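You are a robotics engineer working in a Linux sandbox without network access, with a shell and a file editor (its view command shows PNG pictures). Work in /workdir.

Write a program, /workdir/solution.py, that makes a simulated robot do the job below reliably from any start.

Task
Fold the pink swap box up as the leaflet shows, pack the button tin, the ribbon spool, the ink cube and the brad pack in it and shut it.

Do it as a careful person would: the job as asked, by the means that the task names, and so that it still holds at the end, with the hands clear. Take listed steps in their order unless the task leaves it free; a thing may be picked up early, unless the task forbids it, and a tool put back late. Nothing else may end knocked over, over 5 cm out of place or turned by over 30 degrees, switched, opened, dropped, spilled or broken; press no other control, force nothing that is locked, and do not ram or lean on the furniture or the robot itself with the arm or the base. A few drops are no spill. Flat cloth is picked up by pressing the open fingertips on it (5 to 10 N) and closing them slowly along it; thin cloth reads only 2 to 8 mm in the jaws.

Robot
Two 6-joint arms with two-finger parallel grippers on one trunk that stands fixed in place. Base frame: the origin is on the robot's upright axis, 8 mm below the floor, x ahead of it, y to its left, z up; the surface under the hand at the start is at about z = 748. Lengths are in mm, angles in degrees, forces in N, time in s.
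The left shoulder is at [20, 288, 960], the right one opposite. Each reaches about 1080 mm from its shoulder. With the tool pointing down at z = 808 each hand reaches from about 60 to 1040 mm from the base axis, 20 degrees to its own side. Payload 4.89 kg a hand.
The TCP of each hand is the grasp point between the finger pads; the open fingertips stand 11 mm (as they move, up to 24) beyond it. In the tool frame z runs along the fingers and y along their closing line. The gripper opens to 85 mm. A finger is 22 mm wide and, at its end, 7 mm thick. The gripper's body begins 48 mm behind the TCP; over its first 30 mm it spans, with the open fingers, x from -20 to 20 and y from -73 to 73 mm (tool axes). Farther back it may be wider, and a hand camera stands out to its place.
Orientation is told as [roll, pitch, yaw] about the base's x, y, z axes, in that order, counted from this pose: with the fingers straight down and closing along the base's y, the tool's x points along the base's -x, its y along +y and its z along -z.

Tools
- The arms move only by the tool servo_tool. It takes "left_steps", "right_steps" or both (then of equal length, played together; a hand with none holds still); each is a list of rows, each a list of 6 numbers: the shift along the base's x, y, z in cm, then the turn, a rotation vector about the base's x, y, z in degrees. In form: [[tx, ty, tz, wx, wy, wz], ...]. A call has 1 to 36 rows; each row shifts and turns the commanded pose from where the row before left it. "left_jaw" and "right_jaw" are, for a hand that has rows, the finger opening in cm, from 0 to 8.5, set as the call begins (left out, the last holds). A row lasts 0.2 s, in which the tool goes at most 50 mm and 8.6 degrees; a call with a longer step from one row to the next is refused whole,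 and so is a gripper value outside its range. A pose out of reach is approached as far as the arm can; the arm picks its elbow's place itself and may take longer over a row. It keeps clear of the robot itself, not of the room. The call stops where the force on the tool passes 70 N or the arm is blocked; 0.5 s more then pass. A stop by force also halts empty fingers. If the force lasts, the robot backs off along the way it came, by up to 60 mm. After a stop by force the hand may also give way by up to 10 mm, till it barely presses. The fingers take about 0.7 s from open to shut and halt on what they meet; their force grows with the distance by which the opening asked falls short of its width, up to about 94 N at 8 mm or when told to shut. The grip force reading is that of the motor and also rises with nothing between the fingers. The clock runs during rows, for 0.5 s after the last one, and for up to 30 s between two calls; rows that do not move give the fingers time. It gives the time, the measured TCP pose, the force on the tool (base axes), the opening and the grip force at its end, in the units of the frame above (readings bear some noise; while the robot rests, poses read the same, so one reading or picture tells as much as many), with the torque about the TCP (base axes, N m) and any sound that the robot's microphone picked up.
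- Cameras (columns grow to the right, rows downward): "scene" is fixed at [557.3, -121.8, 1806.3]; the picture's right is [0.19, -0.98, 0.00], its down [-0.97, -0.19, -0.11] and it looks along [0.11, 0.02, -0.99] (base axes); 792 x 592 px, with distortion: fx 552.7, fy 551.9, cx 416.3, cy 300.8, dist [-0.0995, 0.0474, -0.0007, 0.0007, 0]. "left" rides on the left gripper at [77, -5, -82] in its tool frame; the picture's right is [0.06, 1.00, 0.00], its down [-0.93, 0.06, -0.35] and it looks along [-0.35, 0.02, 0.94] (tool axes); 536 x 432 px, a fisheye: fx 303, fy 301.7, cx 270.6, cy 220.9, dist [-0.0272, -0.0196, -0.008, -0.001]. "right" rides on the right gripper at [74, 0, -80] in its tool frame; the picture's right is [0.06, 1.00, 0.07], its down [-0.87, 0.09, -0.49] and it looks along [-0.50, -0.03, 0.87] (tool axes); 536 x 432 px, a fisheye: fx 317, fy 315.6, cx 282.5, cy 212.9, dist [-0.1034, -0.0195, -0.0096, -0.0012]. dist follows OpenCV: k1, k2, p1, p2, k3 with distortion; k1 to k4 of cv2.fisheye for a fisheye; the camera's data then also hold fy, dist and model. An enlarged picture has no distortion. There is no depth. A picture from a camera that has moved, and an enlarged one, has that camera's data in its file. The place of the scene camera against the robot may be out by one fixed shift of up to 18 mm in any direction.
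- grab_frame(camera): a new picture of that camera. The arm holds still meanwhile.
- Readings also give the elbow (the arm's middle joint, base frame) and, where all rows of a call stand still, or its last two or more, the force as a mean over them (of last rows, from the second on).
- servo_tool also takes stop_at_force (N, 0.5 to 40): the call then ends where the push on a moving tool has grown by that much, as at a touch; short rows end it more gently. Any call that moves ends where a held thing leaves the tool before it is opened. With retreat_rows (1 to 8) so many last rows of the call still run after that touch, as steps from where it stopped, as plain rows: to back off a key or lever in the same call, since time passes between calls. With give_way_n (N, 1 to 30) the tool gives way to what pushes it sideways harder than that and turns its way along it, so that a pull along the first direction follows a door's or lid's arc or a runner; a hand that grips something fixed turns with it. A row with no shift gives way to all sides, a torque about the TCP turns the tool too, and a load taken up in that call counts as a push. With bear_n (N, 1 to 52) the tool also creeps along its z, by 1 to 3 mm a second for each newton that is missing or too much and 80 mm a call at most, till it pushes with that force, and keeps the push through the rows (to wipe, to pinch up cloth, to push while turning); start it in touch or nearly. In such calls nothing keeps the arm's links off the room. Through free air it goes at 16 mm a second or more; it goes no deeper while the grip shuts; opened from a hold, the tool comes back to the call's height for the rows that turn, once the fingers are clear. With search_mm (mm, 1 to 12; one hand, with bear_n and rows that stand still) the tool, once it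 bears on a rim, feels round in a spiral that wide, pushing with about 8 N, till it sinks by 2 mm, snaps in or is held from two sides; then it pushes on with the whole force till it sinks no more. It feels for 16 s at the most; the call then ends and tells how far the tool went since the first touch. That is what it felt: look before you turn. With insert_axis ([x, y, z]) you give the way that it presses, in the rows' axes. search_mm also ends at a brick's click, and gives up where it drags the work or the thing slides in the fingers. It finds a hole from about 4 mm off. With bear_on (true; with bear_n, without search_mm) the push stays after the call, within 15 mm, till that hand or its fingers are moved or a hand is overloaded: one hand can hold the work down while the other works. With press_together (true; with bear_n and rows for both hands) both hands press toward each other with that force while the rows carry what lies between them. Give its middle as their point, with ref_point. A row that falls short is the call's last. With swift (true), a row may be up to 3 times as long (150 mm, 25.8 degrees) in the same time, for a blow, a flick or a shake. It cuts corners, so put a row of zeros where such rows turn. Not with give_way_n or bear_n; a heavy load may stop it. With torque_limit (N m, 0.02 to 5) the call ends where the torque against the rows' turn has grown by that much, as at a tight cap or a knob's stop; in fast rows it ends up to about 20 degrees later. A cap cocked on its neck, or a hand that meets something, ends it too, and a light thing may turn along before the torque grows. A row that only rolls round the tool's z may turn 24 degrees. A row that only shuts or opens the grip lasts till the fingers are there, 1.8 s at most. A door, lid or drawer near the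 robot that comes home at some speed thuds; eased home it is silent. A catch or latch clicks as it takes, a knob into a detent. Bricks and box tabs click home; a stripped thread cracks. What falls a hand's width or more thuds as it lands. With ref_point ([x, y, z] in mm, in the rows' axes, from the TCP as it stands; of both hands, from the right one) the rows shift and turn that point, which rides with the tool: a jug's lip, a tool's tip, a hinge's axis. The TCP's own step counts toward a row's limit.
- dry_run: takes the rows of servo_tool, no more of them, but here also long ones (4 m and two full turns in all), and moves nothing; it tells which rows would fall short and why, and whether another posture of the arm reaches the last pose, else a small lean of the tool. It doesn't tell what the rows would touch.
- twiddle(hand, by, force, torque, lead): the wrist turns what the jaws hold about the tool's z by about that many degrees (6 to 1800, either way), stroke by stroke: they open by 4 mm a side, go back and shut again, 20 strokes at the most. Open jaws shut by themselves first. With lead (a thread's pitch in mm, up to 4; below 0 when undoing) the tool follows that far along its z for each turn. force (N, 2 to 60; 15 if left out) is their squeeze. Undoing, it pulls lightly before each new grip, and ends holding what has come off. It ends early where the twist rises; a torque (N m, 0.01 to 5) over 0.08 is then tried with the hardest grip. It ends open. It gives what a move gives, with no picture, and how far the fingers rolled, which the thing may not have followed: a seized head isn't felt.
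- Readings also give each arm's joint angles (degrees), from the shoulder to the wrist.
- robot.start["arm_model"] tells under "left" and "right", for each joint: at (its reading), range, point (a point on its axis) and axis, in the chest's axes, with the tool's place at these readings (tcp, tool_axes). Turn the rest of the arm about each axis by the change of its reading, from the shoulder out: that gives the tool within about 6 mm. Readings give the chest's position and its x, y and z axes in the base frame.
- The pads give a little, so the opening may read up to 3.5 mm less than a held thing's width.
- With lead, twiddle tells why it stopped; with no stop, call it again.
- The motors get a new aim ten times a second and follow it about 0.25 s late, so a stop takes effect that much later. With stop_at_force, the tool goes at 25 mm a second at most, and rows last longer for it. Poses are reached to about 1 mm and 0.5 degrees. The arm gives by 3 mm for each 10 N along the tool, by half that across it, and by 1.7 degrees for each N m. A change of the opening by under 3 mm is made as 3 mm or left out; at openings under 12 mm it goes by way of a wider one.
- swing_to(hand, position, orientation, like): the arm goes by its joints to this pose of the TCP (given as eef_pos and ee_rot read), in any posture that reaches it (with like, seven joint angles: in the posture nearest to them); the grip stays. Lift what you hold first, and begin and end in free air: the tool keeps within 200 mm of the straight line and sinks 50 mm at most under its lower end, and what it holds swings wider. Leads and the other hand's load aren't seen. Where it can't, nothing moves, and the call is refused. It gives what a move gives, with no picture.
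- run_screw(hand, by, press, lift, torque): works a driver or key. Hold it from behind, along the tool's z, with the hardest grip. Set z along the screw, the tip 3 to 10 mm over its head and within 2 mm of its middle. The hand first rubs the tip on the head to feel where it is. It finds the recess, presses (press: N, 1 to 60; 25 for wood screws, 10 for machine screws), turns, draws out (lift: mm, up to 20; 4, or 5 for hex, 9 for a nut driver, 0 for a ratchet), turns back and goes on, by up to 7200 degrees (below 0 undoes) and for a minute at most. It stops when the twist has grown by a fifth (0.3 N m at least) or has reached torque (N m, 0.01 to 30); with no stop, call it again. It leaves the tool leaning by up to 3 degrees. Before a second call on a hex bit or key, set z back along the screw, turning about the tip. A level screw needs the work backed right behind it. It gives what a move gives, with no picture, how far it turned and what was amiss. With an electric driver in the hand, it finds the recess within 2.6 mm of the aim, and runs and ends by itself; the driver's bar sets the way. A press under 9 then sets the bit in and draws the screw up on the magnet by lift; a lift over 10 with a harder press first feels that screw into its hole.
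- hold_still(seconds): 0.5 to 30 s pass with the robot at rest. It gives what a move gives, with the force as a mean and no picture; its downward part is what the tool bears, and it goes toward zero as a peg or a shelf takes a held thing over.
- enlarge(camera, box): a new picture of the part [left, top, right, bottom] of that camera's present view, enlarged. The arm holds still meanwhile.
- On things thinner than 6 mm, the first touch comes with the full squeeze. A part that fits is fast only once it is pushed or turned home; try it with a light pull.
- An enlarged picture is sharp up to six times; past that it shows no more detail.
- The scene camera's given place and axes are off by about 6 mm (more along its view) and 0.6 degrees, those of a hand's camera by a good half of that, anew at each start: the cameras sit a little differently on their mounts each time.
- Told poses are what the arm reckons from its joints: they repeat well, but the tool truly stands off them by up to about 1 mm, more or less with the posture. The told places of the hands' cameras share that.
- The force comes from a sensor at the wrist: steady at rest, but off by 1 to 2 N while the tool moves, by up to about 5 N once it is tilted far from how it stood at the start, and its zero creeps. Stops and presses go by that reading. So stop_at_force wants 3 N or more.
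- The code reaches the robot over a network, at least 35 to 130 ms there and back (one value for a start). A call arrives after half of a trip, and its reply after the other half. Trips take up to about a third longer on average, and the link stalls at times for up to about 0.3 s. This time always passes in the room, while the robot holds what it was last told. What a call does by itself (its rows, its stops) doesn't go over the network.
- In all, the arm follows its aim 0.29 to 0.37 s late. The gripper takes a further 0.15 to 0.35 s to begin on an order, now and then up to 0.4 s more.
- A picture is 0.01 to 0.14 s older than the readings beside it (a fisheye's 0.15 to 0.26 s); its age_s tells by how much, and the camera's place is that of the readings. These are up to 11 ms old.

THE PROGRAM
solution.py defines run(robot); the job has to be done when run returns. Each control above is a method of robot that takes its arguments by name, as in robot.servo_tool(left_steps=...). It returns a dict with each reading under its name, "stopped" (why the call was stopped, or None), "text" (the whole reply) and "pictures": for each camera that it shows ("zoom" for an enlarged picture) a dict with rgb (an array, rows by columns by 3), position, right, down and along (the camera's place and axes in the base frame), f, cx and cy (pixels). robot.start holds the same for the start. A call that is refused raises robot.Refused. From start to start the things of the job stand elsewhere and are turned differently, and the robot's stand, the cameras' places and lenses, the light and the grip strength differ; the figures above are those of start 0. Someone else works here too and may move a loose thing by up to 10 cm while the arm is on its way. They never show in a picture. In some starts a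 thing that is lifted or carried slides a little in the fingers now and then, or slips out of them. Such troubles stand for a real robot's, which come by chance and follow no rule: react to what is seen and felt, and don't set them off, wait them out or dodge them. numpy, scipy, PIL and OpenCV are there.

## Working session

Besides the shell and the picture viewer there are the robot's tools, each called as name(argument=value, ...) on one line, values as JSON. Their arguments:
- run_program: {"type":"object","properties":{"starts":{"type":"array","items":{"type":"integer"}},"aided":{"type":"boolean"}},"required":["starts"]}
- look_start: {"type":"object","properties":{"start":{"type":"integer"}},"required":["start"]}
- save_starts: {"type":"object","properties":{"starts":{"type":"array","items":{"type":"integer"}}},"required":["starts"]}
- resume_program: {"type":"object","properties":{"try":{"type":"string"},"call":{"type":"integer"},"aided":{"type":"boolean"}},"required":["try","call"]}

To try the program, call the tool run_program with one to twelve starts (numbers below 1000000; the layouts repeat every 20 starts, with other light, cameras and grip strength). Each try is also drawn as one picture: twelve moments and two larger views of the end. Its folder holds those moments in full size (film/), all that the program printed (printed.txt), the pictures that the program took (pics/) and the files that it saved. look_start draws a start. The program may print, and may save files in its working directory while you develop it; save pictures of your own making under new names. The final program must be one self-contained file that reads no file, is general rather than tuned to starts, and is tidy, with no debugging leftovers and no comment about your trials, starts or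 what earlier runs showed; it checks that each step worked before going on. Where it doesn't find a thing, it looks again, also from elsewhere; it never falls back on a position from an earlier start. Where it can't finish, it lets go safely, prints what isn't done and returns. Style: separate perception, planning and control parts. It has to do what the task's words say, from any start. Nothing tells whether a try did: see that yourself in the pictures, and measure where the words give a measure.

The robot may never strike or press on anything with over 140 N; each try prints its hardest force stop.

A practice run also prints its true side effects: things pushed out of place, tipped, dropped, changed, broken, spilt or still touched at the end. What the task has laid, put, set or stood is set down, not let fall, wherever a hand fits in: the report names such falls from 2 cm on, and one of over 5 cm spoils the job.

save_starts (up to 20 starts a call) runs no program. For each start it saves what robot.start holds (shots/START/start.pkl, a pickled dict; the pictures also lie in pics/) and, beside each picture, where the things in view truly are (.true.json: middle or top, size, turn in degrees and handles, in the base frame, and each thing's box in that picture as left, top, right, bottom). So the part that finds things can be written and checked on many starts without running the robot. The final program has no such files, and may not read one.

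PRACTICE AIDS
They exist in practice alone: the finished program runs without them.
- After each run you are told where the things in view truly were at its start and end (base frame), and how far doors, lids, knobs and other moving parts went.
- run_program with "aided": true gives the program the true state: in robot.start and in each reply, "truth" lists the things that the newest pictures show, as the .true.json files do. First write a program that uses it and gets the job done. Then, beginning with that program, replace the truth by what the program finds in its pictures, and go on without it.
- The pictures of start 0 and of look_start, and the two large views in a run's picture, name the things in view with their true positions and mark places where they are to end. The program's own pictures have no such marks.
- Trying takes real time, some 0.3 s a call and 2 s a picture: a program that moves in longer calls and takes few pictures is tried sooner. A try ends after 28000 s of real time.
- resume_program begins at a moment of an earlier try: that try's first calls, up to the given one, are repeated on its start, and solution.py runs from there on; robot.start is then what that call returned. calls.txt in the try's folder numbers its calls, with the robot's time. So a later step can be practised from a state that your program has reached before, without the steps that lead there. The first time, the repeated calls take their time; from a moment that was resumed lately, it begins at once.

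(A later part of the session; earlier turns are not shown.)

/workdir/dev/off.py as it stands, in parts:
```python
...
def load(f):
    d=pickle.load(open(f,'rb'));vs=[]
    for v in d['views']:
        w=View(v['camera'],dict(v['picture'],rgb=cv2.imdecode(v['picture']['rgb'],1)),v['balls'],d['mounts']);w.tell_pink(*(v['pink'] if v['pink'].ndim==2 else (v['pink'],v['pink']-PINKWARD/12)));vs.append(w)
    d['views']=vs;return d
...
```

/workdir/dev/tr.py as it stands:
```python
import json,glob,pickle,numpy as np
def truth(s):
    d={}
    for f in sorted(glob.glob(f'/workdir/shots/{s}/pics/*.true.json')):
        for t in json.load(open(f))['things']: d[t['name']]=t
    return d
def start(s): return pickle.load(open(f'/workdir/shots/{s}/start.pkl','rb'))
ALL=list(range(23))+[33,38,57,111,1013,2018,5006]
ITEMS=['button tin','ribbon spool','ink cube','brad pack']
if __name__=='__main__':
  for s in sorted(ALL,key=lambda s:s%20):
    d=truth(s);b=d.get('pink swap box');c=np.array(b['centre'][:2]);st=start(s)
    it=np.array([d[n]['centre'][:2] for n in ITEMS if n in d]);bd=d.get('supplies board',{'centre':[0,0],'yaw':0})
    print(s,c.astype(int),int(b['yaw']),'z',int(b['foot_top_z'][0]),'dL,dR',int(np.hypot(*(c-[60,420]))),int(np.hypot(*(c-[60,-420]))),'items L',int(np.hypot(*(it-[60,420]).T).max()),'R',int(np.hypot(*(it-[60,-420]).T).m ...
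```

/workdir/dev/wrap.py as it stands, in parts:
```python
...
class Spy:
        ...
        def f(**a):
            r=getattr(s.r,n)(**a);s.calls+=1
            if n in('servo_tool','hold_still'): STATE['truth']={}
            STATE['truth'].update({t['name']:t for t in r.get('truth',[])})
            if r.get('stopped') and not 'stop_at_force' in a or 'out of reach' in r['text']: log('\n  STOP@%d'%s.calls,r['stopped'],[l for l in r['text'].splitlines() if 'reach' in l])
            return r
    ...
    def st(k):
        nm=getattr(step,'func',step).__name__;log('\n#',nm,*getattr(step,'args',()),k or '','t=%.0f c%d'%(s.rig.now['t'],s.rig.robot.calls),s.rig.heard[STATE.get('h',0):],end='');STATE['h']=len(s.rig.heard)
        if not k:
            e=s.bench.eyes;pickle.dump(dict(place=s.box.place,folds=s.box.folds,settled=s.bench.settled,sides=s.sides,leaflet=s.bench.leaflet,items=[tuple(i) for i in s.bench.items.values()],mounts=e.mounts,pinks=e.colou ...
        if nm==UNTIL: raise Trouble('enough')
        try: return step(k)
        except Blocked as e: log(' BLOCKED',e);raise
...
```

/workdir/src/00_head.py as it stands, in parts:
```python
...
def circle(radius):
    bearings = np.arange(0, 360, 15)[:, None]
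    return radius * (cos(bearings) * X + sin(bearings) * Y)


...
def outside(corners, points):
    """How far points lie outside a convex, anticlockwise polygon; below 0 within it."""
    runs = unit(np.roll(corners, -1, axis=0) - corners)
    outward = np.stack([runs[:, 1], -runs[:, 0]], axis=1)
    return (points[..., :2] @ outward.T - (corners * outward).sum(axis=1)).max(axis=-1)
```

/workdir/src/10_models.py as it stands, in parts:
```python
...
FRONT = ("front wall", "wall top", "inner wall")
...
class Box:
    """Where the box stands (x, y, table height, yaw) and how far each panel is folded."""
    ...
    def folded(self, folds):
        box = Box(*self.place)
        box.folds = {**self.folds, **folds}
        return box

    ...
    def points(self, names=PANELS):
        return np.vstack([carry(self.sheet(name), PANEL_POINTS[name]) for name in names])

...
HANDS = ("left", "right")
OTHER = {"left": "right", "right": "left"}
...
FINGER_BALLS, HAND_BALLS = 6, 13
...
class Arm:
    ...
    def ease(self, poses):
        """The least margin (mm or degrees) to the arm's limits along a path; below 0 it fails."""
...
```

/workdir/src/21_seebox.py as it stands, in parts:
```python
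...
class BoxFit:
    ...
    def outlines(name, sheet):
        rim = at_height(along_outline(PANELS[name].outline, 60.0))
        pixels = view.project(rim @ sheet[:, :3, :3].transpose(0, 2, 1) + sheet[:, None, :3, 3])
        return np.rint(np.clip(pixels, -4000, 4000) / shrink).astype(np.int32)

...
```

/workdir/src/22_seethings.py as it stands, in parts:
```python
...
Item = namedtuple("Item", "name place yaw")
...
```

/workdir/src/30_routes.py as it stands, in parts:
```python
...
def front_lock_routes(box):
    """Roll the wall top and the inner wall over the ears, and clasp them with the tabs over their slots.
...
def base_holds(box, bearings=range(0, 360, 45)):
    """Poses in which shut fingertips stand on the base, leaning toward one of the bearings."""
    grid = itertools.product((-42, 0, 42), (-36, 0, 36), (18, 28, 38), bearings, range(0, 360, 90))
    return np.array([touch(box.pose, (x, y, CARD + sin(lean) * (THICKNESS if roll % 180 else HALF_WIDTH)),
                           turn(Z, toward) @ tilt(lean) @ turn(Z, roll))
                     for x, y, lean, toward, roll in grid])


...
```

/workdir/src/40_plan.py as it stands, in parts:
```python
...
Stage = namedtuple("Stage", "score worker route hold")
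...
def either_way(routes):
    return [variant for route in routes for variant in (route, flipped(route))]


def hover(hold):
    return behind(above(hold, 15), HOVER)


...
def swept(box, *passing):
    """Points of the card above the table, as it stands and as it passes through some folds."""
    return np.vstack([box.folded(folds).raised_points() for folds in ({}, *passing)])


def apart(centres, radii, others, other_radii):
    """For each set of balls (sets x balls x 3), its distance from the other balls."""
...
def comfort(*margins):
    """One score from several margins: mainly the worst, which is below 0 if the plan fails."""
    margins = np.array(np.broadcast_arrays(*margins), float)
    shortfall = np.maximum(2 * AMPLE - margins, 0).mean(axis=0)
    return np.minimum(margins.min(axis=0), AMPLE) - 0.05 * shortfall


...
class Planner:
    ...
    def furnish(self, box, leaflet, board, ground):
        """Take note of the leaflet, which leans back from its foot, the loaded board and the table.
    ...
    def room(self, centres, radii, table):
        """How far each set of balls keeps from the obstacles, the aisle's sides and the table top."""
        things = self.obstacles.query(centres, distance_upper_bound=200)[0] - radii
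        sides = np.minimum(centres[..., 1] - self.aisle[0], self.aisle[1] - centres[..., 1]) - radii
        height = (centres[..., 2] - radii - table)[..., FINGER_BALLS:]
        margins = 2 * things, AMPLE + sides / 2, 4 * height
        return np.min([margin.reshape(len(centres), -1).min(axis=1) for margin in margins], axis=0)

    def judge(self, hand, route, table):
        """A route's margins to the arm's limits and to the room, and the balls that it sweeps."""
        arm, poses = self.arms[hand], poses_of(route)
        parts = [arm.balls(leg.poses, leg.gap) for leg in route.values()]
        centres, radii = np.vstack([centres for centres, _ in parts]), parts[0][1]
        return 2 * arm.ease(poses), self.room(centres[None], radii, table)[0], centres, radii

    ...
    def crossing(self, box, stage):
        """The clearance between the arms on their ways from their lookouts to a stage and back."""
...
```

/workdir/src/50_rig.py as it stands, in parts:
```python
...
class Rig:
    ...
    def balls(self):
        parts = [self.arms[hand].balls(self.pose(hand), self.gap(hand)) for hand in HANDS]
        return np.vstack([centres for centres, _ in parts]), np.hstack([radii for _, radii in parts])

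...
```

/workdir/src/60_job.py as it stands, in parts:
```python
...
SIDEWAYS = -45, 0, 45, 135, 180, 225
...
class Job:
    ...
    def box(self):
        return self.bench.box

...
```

```bash
cd /workdir && ./mk.sh && cat dev/mock2.py | head -70; sed -n 1,110p src/40_plan.py; sed -n '/^def front_lock_routes/,/^def back_routes/p' src/30_routes.py; W=330 ./p.sh 97 | head -12
```

```text
exec(open('/workdir/dev/off.py').read())
class Mock:
    class Refused(Exception): pass
    def __init__(s,n):
        s.start=tr.start(n);s.r=dict(s.start,text='',stopped=None);s.rig=Rig(s);s.calls=0;s.log={};s.pics=0;s.sw=[]
    def bad(s,k,v,lim):
        if v<lim and os.environ.get('V'):
            import traceback;print('  ',k,round(v),[f.name for f in traceback.extract_stack()][2:-3],[(s.rig.aims[h][:3,3]-s.job.box.place[:3]).round() for h in HANDS],s.job.box.place.round())
        if v<lim: s.log[k]=min(s.log.get(k,99),round(v))
    def servo_tool(s,swift=False,**a):
        k=3 if swift else 1;P={h:[s.rig.aims[h]] for h in HANDS};s.calls+=1
        for h in HANDS:
            rows=a.get(h+'_steps')
            if not rows: continue
            assert len(rows)<=36;n=len(rows);P[h]=[]
            for r in rows:
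                assert np.linalg.norm(r[:3])<=5*k and np.linalg.norm(r[3:])<=8.6*k,r
                for _ in range(k):
                    p=turn(r[3:],1/k)@s.rig.aims[h];p[:3,3]=s.rig.aims[h][:3,3]+np.array(r[:3])*10/k;s.rig.aims[h]=p;P[h].append(p)
            s.bad('ease',float(s.rig.arms[h].ease(P[h])),-2)
            s.r[h+'_eef_pos']=p[:3,3];s.r[h+'_ee_rot']=Rotation.from_matrix((p@DOWN)[:3,:3]).as_euler('xyz',degrees=True)
            if h+'_jaw' in a: assert 0<=a[h+'_jaw']<=8.5;s.r[h+'_opening']=a[h+'_jaw']*10
        (c,r),(d,q)=B=[s.rig.arms[h].balls(P[h],s.r[h+'_opening']) for h in HANDS]
        s.bad('arms'+'T'*swift,(np.linalg.norm(c[:,:,None]-d[:,None],axis=-1)-r[:,None]-q).min(),5)
        for h,(c,r) in zip(HANDS,B):
            s.sw.append((s.stepname,h,swift,c.astype('f4'),r,s.job.box.place.copy(),dict(s.job.box.folds)))
            if s.job.planner.obstacles: s.bad('obst',(s.job.planner.obstacles.query(c)[0]-r).min(),3)
            if swift and len(P[h])>1: s.bad('cardT',(cKDTree(s.job.box.points()).query(c)[0]-r).min(),8)
        s.r['t']+=n*.2+.7;return dict(s.r)
    def hold_still(s,seconds): s.r['t']+=seconds;return dict(s.r)
def go(n):
    m=Mock(n);job=m.job=Job(m);b=job.bench;T=tr.truth(n);b.find_blank(10.0,list(b.eyes.first.values()));first=b.eyes.first['scene'];out=[]
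    def grab(*a): m.pics+=1;return first
    b.eyes.grab=grab;G=globals();G['track_box']=lambda box,*a:box;b.glance=lambda h:np.eye(4)
    def survey(*a):
        b.park();b.leaflet=find_leaflet(first,b.box)
        for k in SUPPLIES: b.items[k]=Item(k,np.array([*T[k]['centre'][:2],b.table+6]),T[k]['yaw'])
        return first
    def cal(*a):
        h=job.planner.nearest(b.box.place);b.look()
        for y in (-85,85): b.go({h:job.planner.overhead(h,b.box.place,y),OTHER[h]:job.planner.home(OTHER[h],b.box.place,330)})
    b.survey=survey;b.calibrate=cal
    def spot(k,v,c,half): b.items[k]=b.items[k]._replace(place=np.array([*c[:2],b.table+6]));return b.items[k]
    b.spot=spot;R=job.rig;R.heard='click';R.feel=lambda *a:np.zeros(3);R.holding=lambda h:True;R.grip=lambda h,w:R.jaws(h,w,3);R.gap=lambda h:max(2.9,m.r[h+'_opening'])
    R.press=lambda h,p,d:R.move({h:[p]});R.tow=lambda h,w,f:(R.move({h:w}),w[-1])[1]
    for nm in ('take_places','make_room','spin'):
        def w(f,nm):
            def g(*a):
                y=job.box.place.copy();r=f(*a);d=job.box.place-y
                if nm!='make_room' or d.any(): out.append('%s%.0f'%(r.worker[0],r.score) if nm=='take_places' else 'D%s'%(d[:3]@job.box.pose[:3,:2]).round().astype(int) if nm=='make_room' else 'S%.0f:%.0f'%(d[3],m.sp))
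                return r
            return g
        setattr(job,nm,w(getattr(job,nm),nm))
    fs=job.planner.spin
    def spin(*a): r=fs(*a);m.sp=r[0];return r
    job.planner.spin=spin
    f=job.planner.fetch
    def fetch(*a): r=f(*a);out.append('F%s%.0f'%((r.worker or '-')[0],r.score));return r
    job.planner.fetch=fetch;t=time.time()
    for i,(name,step) in enumerate(job.steps()):
        m.stepname=name
        try: step(0)
        except Blocked as e: out.append('BLOCKED(%s %s)'%(name,e));break
        if m.log: out.append('!%d%s'%(i,m.log));m.log={}
    pickle.dump(dict(sw=m.sw,ground=job.planner.ground,outlines=job.planner.outlines),open('/tmp/sw%d.pkl'%n,'wb'))
    print(n,' '.join(out).replace("'",''),'| t=%.0f calls=%d pics=%d cpu=%.0f'%(m.r['t'],m.calls,m.pics,time.time()-t),flush=True)
for n in sys.argv[1:]: go(int(n))
# ======================================================================================
# Planning: which hand does what, and in which posture
# ======================================================================================

Stage = namedtuple("Stage", "score worker route hold")
NO_STAGE = Stage(-np.inf, None, None, None)
AMPLE, CRAMPED = 40.0, -12.0
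HOVER = 100.0
ASIDE = 440.0


def flipped(route):
    return {name: leg._replace(poses=[pose @ turn(Z, 180) for pose in leg.poses])
            for name, leg in route.items()}


def corrected(route, correction):
    return {name: leg._replace(poses=[correction @ pose for pose in leg.poses])
            for name, leg in route.items()}


def either_way(routes):
    return [variant for route in routes for variant in (route, flipped(route))]


def hover(hold):
    return behind(above(hold, 15), HOVER)


def poses_of(route):
    return np.array([pose for leg in route.values() for pose in leg.poses])


def swept(box, *passing):
    """Points of the card above the table, as it stands and as it passes through some folds."""
    return np.vstack([box.folded(folds).raised_points() for folds in ({}, *passing)])


def apart(centres, radii, others, other_radii):
    """For each set of balls (sets x balls x 3), its distance from the other balls."""
    gaps = np.full(len(centres), np.inf)
    for radius in np.unique(other_radii):
        tree = cKDTree(others[..., other_radii == radius, :].reshape(-1, 3))
        near = tree.query(centres, distance_upper_bound=radius + radii.max() + 2 * AMPLE)[0]
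        gaps = np.minimum(gaps, (near - radii - radius).reshape(len(centres), -1).min(axis=1))
    return gaps


def comfort(*margins):
    """One score from several margins: mainly the worst, which is below 0 if the plan fails."""
    margins = np.array(np.broadcast_arrays(*margins), float)
    shortfall = np.maximum(2 * AMPLE - margins, 0).mean(axis=0)
    return np.minimum(margins.min(axis=0), AMPLE) - 0.05 * shortfall


def stagger(arms, tracks):
    """The clearance between two moving arms, and by how many rows the right should lag for it."""
    (left, radii), (right, _) = (arms[hand].balls(tracks[hand], 60.0) for hand in HANDS)
    gaps = np.array([apart(right, radii, balls, radii) for balls in left])
    rows = np.arange(-len(right), len(left) + len(right))

    def clearance(lag):
        passing = gaps[np.clip(rows, 0, len(left) - 1), np.clip(rows - lag, 0, len(right) - 1)]
        return min(passing.min(), 30) - abs(lag) / 10

    return max((clearance(lag), lag) for lag in range(-len(right), len(left) + 1))


class Planner:
    def __init__(self, arms):
        self.arms = arms
        self.leaflet = self.obstacles = self.outlines = self.ground = self.aisle = None

    def furnish(self, box, leaflet, board, ground):
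        """Take note of the leaflet, which leans back from its foot, the loaded board and the table.

        There may be a wall beside the table, so the arms should not swing out much beyond these.
        """
        foot, rim = (at_height(along_outline(outline, 12.0), box.place[2]) for outline in (leaflet, board))
        slope = Z + 0.45 * unit(foot.mean(axis=0) * (1, 1, 0))
        self.leaflet = np.vstack([foot + height * slope for height in range(0, 300, 12)])
        self.obstacles = cKDTree(np.vstack([self.leaflet, rim + 15 * Z]))
        self.outlines = [(leaflet, 35.0), (board, 0.0)]
        self.ground = ground
        self.aisle = min(ground[:, 1].min() - 130, -590), max(ground[:, 1].max() + 130, 590)

    def admit_to_board(self):
        self.obstacles = cKDTree(self.leaflet)

    def park(self, hand, table, aside=210.0):
        """A pose near the trunk, out of the scene camera's way."""
        return shift(400, aside * self.arms[hand].mirror[1], table + 310) @ tilt(15, 180) @ DOWN

    def home(self, hand, place, back=190.0, height=295.0):
        """A pose above everything on the table from which the hand's camera looks at a place."""
        arm = self.arms[hand]
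        way = arm.shoulder[:2] - place[:2]
        stand = shift(max(back, np.linalg.norm(way) - 780), -50 * arm.mirror[1], height)
        poses = (shift(*place[:3]) @ turn(Z, atan2(way[1], way[0]) - aside * arm.mirror[1]) @ stand
                 for aside in range(0, 181, 5))
        pose = next(pose for pose in poses if np.linalg.norm(pose[:2, 3] - arm.shoulder[:2]) > 330)
        if abs(pose[1, 3]) > 470 and back > 200:
            return self.home(hand, place, back - 20, height)
        return pose @ tilt(15) @ turn(Z, 180) @ DOWN

    def nearest(self, place):
        return min(HANDS, key=lambda hand: np.linalg.norm(self.arms[hand].shoulder - place[:3]))

    def overhead(self, hand, place, yaw, height=230.0):
        """An upright pose over a place; at yaw 0 the camera is on the shoulder's side."""
def front_lock_routes(box):
    """Roll the wall top and the inner wall over the ears, and clasp them with the tabs over their slots.

    The tabs would wedge on the base under a plain squeeze, so the hand rocks to lift them on.
    """
    def astride(out, height, lean=0.0, gap=0.0):
        return touch(box.hinge("front wall"), (out, aside, height - CARD / 2), tilt(lean) @ ACROSS,
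                     (0, gap / 2, 0), gap)

    def spot(wall, over):
        top = min(97, max(over / 2, over - 10))
        out, height = box.folded(dict(zip(FRONT, (wall, top, over - top)))).reach("inner wall", 35)
        return out + CARD / 2 * sin(wall + over), height - 0.5

    def clasping(over, lean):
        out, height = spot(90, over)
        gap = (1 - out) / cos(lean) + 30 * max(-sin(lean), 0)
        return Leg([astride(out + 1, height, lean, gap)] * 2, gap)

    for aside in (-30, 30):
        bends = (45, 42), (60, 55), (75, 70), (88, 85), (90, 100), (90, 112)
        if box.folds["front wall"] > 80:
            bends = bends[-1:]
            near = Leg([above(astride(*spot(*bends[0]), 20, 52), 110)], 52.0)
        elif box.folds["inner wall"] < 30:
            out = 45 + max(box.reach("inner wall")[0], 0)
            near = Leg([astride(out, height, 20, 52) for height in (135, 78)], 52.0)
        else:
            way, bends = ((-5, 145), (-5, 76), (-57, 75)), bends[3:]
            near = Leg([astride(*point, 32, 70) for point in way], 70.0, 15.0)
        rock = zip(np.linspace(-9, -4, 11), np.clip(np.linspace(-13, 13, 11), -9, 8))
        yield {"near": near,
               "roll": Leg([astride(*spot(*bend), 20, 52) for bend in bends], 52.0, 10.0),
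               "turn": clasping(132, 6),
               "clasp": clasping(150, -8),
               "rock": Leg([astride(out, 24, lean) for out, lean in rock] + [astride(-3.3, 23)], 0.0),
               "squeeze": Leg([astride(-3.3, 23)] * 2, 0.0),
               "ease": Leg([astride(-3.3, 23)] * 5, 9.0),
               "open": Leg([astride(out, 23) for out in (-3.3, -3.3, -3.3, -12, -20)], OPEN),
               "leave": Leg([astride(-20, 135)], OPEN, 25.0)}


def back_routes(box):
/workdir/runs/087_start97
# get_ready t=0 c0 press l 20N I1 bra [2.9 -0.2 0.4] I2 ink [1.6 0.9 1.6] I3 rib [0.9 -0.2] I4 but [2.9 -1.2]
 L5 0.96 
 room [-30. -45.] room [-45. -30.]
# raise_side 0 t=26 c21 room [-30. -45.] gl 1.0 0.94 press r 27N feel -0.4mm 3.7N feel 0.0mm 10.8N dwell 13N 34N ls=160 lfe=-75 lbe=-75 l: [0 0 0] 
 L6 0.96 ls=94 lfe=-42 lbe=-40
# raise_side 1 t=69 c44 room [-45. -30.] gl 0.4 0.92 l: [0 1 0] 
 L7 0.95 ls=90
 gl 1.2 0.87 press r 28N feel 0.0mm 4.4N feel -2.0mm 8.2N dwell 11N 35N rs=159 rfe=-72 rbe=-72 l: [0 0 0] 
 L8 0.95 rs=93 rfe=-41 rbe=-37
# fold_ear left front ear t=127 c78 gl 0.4 0.89 press l 35N dwell 35N 2N lfe=150 ls=84 r: [0 0 -1] 
 L9 0.95 ls=83 lfe=89
```

```bash
cd /workdir && cat dev/off.py; cat > dev/st.py <<'E'
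exec(open('/workdir/dev/off.py').read())
def state(path):
    S=pickle.load(open('/workdir/runs/%s.pkl'%path,'rb'));n=int(path.split('start')[1].split('/')[0])%20
    class R: start=tr.start(n)
    job=Job(R);b=job.bench;b.box=Box(*S['place']).folded(S['folds']);b.leaflet=S['leaflet'];b.items={i[0]:Item(*i) for i in S['items']}
    job.planner.furnish(b.box,b.leaflet,S['outlines'][-1][0],S['ground']);return job
def parts(pl,box,routes,holds,keep_off,sequel=None):
    later=[[sequel(box,h) for h in holds]] if sequel else []
    paths=np.stack([hover(holds),(hover(holds)+holds)/2,holds,*later],axis=1);card=cKDTree(keep_off)
    for w in HANDS:
        arm=pl.arms[OTHER[w]];c,r=arm.balls(paths,0.0);ease,room=2*arm.ease(paths),pl.room(c,r,box.place[2])
        free=3*(card.query(c[:,:3,:HAND_BALLS],distance_upper_bound=90)[0]-r[:HAND_BALLS]).min(axis=(1,2))
        for i,route in enumerate(routes):
            reach,space,track,sizes=pl.judge(w,route,box.place[2])
            g=np.minimum(apart(c[:,2:],r,track,sizes),apart(c[:,:2],r,track[[0,1,-1]],sizes));sc=comfort(reach,space,ease,room,free,g);k=comfort(ease,room,free,g).argmax()
            print(w,i,'score %.0f reach %.0f space %.0f | ease %.0f room %.0f free %.0f gap %.0f cross %.0f'%(sc[k],reach,space,ease[k],room[k],free[k],g[k],pl.crossing(box,Stage(0,w,route,holds[k]))))
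E
python3 - <<'E'
exec(open('/workdir/dev/st.py').read())
import glob
for p in ['087_start97/state_183']+[f[5:-4] for f in glob.glob('runs/074_start77/state_*.pkl') if pickle.load(open(f,'rb'))['step']==10]:
    job=state(p);box=job.box;print(p,box.place,job.planner.aisle,job.bench.leaflet.round().tolist())
    keep=swept(box,*(dict(zip(FRONT,(90,90,f))) for f in (0,45)))
    parts(job.planner,box,either_way(front_lock_routes(box)),base_holds(box,SIDEWAYS),keep,tab_press)
E
sed -n '/def room(/,/def pair/p' src/40_plan.py
```

```text
import sys,glob,os;sys.path.insert(0,'/workdir/dev')
for f in sorted(glob.glob('/workdir/src/*.py'))+['/workdir/dev/aid.py']: exec(compile(open(f).read(),f,'exec'))
import tr
class Fake:
    def __init__(s,st): s.start=st
def start_views(n):
    st=tr.start(n);rig=Rig(Fake(st));m={c:np.zeros(6) for c in st['pictures']}
    return [View(c,p,rig.balls(),m) for c,p in st['pictures'].items()],true_box(list(tr.truth(n).values())),rig
def tile(ims,cols,name='/workdir/dev/m.png'):
    ims=[np.clip(i,0,255).astype('uint8') for i in ims];ims=[np.dstack([i]*3) if i.ndim==2 else i for i in ims];ims+=[0*ims[0]]*(-len(ims)%cols)
    cv2.imwrite(name,np.vstack([np.hstack(ims[i:i+cols]) for i in range(0,len(ims),cols)])[...,::-1])
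def load(f):
    d=pickle.load(open(f,'rb'));vs=[]
    for v in d['views']:
        w=View(v['camera'],dict(v['picture'],rgb=cv2.imdecode(v['picture']['rgb'],1)),v['balls'],d['mounts']);w.tell_pink(*(v['pink'] if v['pink'].ndim==2 else (v['pink'],v['pink']-PINKWARD/12)));vs.append(w)
    d['views']=vs;return d
def state(f,n):
    S=pickle.load(open('/workdir/runs/'+f+'.pkl','rb'));job=Job(Fake(tr.start(n)));b=job.bench
    b.box=Box(*S['place']).folded(S['folds']);b.leaflet=S['leaflet'];b.items={i[0]:Item(*i) for i in S['items']};b.board=S['outlines'][-1][0]
    job.planner.furnish(b.box,b.leaflet,b.board,S['ground']);return job
087_start97/state_183 [655.2 332.3 730.2 329.8] (-590, np.float64(1046.2015991210938)) [[1127.0, 619.0], [1115.0, 637.0], [1106.0, 649.0], [1034.0, 739.0], [983.0, 802.0], [866.0, 919.0], [827.0, 919.0], [818.0, 910.0], [770.0, 826.0], [767.0, 817.0], [770.0, 811.0], [779.0, 799.0], [977.0, 568.0], [1016.0, 523.0], [1022.0, 517.0], [1040.0, 499.0], [1046.0, 502.0], [1055.0, 508.0], [1106.0, 553.0], [1127.0, 574.0]]
left 0 score -14 reach 83 space 253 | ease 18 room 146 free -0 gap -12 cross 11
left 1 score -24 reach 2 space 253 | ease -5 room 141 free -21 gap -11 cross 13
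left 2 score -35 reach 103 space 253 | ease -5 room 141 free -21 gap -32 cross 3
left 3 score -47 reach -0 space 237 | ease 83 room 95 free -44 gap -39 cross -18
right 0 score -23 reach -21 space 139 | ease 78 room 201 free 15 gap 12 cross 30
right 1 score -23 reach -21 space 139 | ease 78 room 201 free 15 gap -5 cross 30
right 2 score -41 reach -38 space 142 | ease 32 room 108 free 11 gap 8 cross 30
right 3 score -40 reach -38 space 142 | ease 43 room 191 free 33 gap 25 cross 30
074_start77/state_179 [636.8 312.4 730.  329.8] (-590, np.float64(1050.0459594726562)) [[1127.0, 620.0], [1103.0, 653.0], [1007.0, 773.0], [983.0, 803.0], [866.0, 920.0], [827.0, 920.0], [815.0, 908.0], [803.0, 887.0], [788.0, 860.0], [770.0, 827.0], [767.0, 821.0], [767.0, 812.0], [773.0, 803.0], [935.0, 614.0], [1010.0, 527.0], [1025.0, 512.0], [1037.0, 500.0], [1040.0, 500.0], [1046.0, 503.0], [1100.0, 551.0], [1127.0, 578.0]]
left 0 score -2 reach 80 space 253 | ease 17 room 147 free -0 gap 3 cross 30
left 1 score -21 reach -4 space 253 | ease 49 room 148 free -18 gap -12 cross 13
left 2 score -35 reach 100 space 253 | ease 49 room 148 free -18 gap -33 cross 3
left 3 score -47 reach -5 space 245 | ease 89 room 95 free -44 gap -35 cross -19
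right 0 score 11 reach 34 space 139 | ease 90 room 203 free 13 gap 19 cross 30
right 1 score -7 reach 34 space 139 | ease 90 room 203 free 13 gap -5 cross 30
right 2 score 6 reach 16 space 142 | ease 28 room 108 free 13 gap 8 cross 30
right 3 score 15 reach 16 space 142 | ease 38 room 191 free 36 gap 25 cross 30
    def room(self, centres, radii, table):
        """How far each set of balls keeps from the obstacles, the aisle's sides and the table top."""
        things = self.obstacles.query(centres, distance_upper_bound=200)[0] - radii
        sides = np.minimum(centres[..., 1] - self.aisle[0], self.aisle[1] - centres[..., 1]) - radii
        height = (centres[..., 2] - radii - table)[..., FINGER_BALLS:]
        margins = 2 * things, AMPLE + sides / 2, 4 * height
        return np.min([margin.reshape(len(centres), -1).min(axis=1) for margin in margins], axis=0)

    def judge(self, hand, route, table):
        """A route's margins to the arm's limits and to the room, and the balls that it sweeps."""
        arm, poses = self.arms[hand], poses_of(route)
        parts = [arm.balls(leg.poses, leg.gap) for leg in route.values()]
        centres, radii = np.vstack([centres for centres, _ in parts]), parts[0][1]
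        return 2 * arm.ease(poses), self.room(centres[None], radii, table)[0], centres, radii

    def pair(self, box, routes, holds, keep_off, workers=HANDS, sequel=None):
```

```bash
cd /workdir && python3 - <<'E'
exec(open('/workdir/dev/st.py').read())
job=state('087_start97/state_183');box=job.box;pl=job.planner
im=np.full((700,700,3),255,'uint8');px=lambda p:np.int32(np.c_[(950-np.array(p)[:,1])*.5,(1400-np.array(p)[:,0])*.5])
for o,c in ((pl.ground,(0,0,0)),(pl.outlines[0][0],(255,0,0)),(pl.outlines[1][0],(0,150,0))): cv2.polylines(im,[px(o)],True,c)
for p in px(box.points()): cv2.circle(im,tuple(map(int,p)),1,(200,0,200))
for a in pl.arms.values(): cv2.circle(im,tuple(map(int,px([a.shoulder])[0])),390,(150,150,150))
cv2.imwrite('dev/m.png',im);print(outside(pl.ground,box.place[None,:3]))
E
sed -n '/^def slide_routes/,/^def /p' src/30_routes.py; grep -n "class Blocked" -B4 -A4 src/00_head.py
```

```text
[-120.7]
def slide_routes(box, move):
    """Take the box by a raised side and slide it over the table."""
    for name, lean in itertools.product(SIDES, (0, 20, -20)):
        if box.folds[name] > 75:
            start = touch(box.hinge(name), (0, 0, 28), tilt(lean, 90) @ ACROSS)
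            end = shift(*move) @ start
            yield {"near": Leg([above(start, 90), start], 40.0, 30.0),
                   "pinch": Leg([start] * 3, 0.0),
                   "slide": Leg([end], 0.0, 15.0),
                   "open": Leg([end] * 3, 40.0),
                   "leave": Leg([above(end, 90)], 40.0)}


def spin_leg(box, pose, yaw, move):
19-class Trouble(Exception):
20-    """The job cannot go on."""
21-
22-
23:class Blocked(Exception):
24-    """A step did not go as planned; it may be tried again after a fresh look."""
25-
26-
27-# ======================================================================================
```

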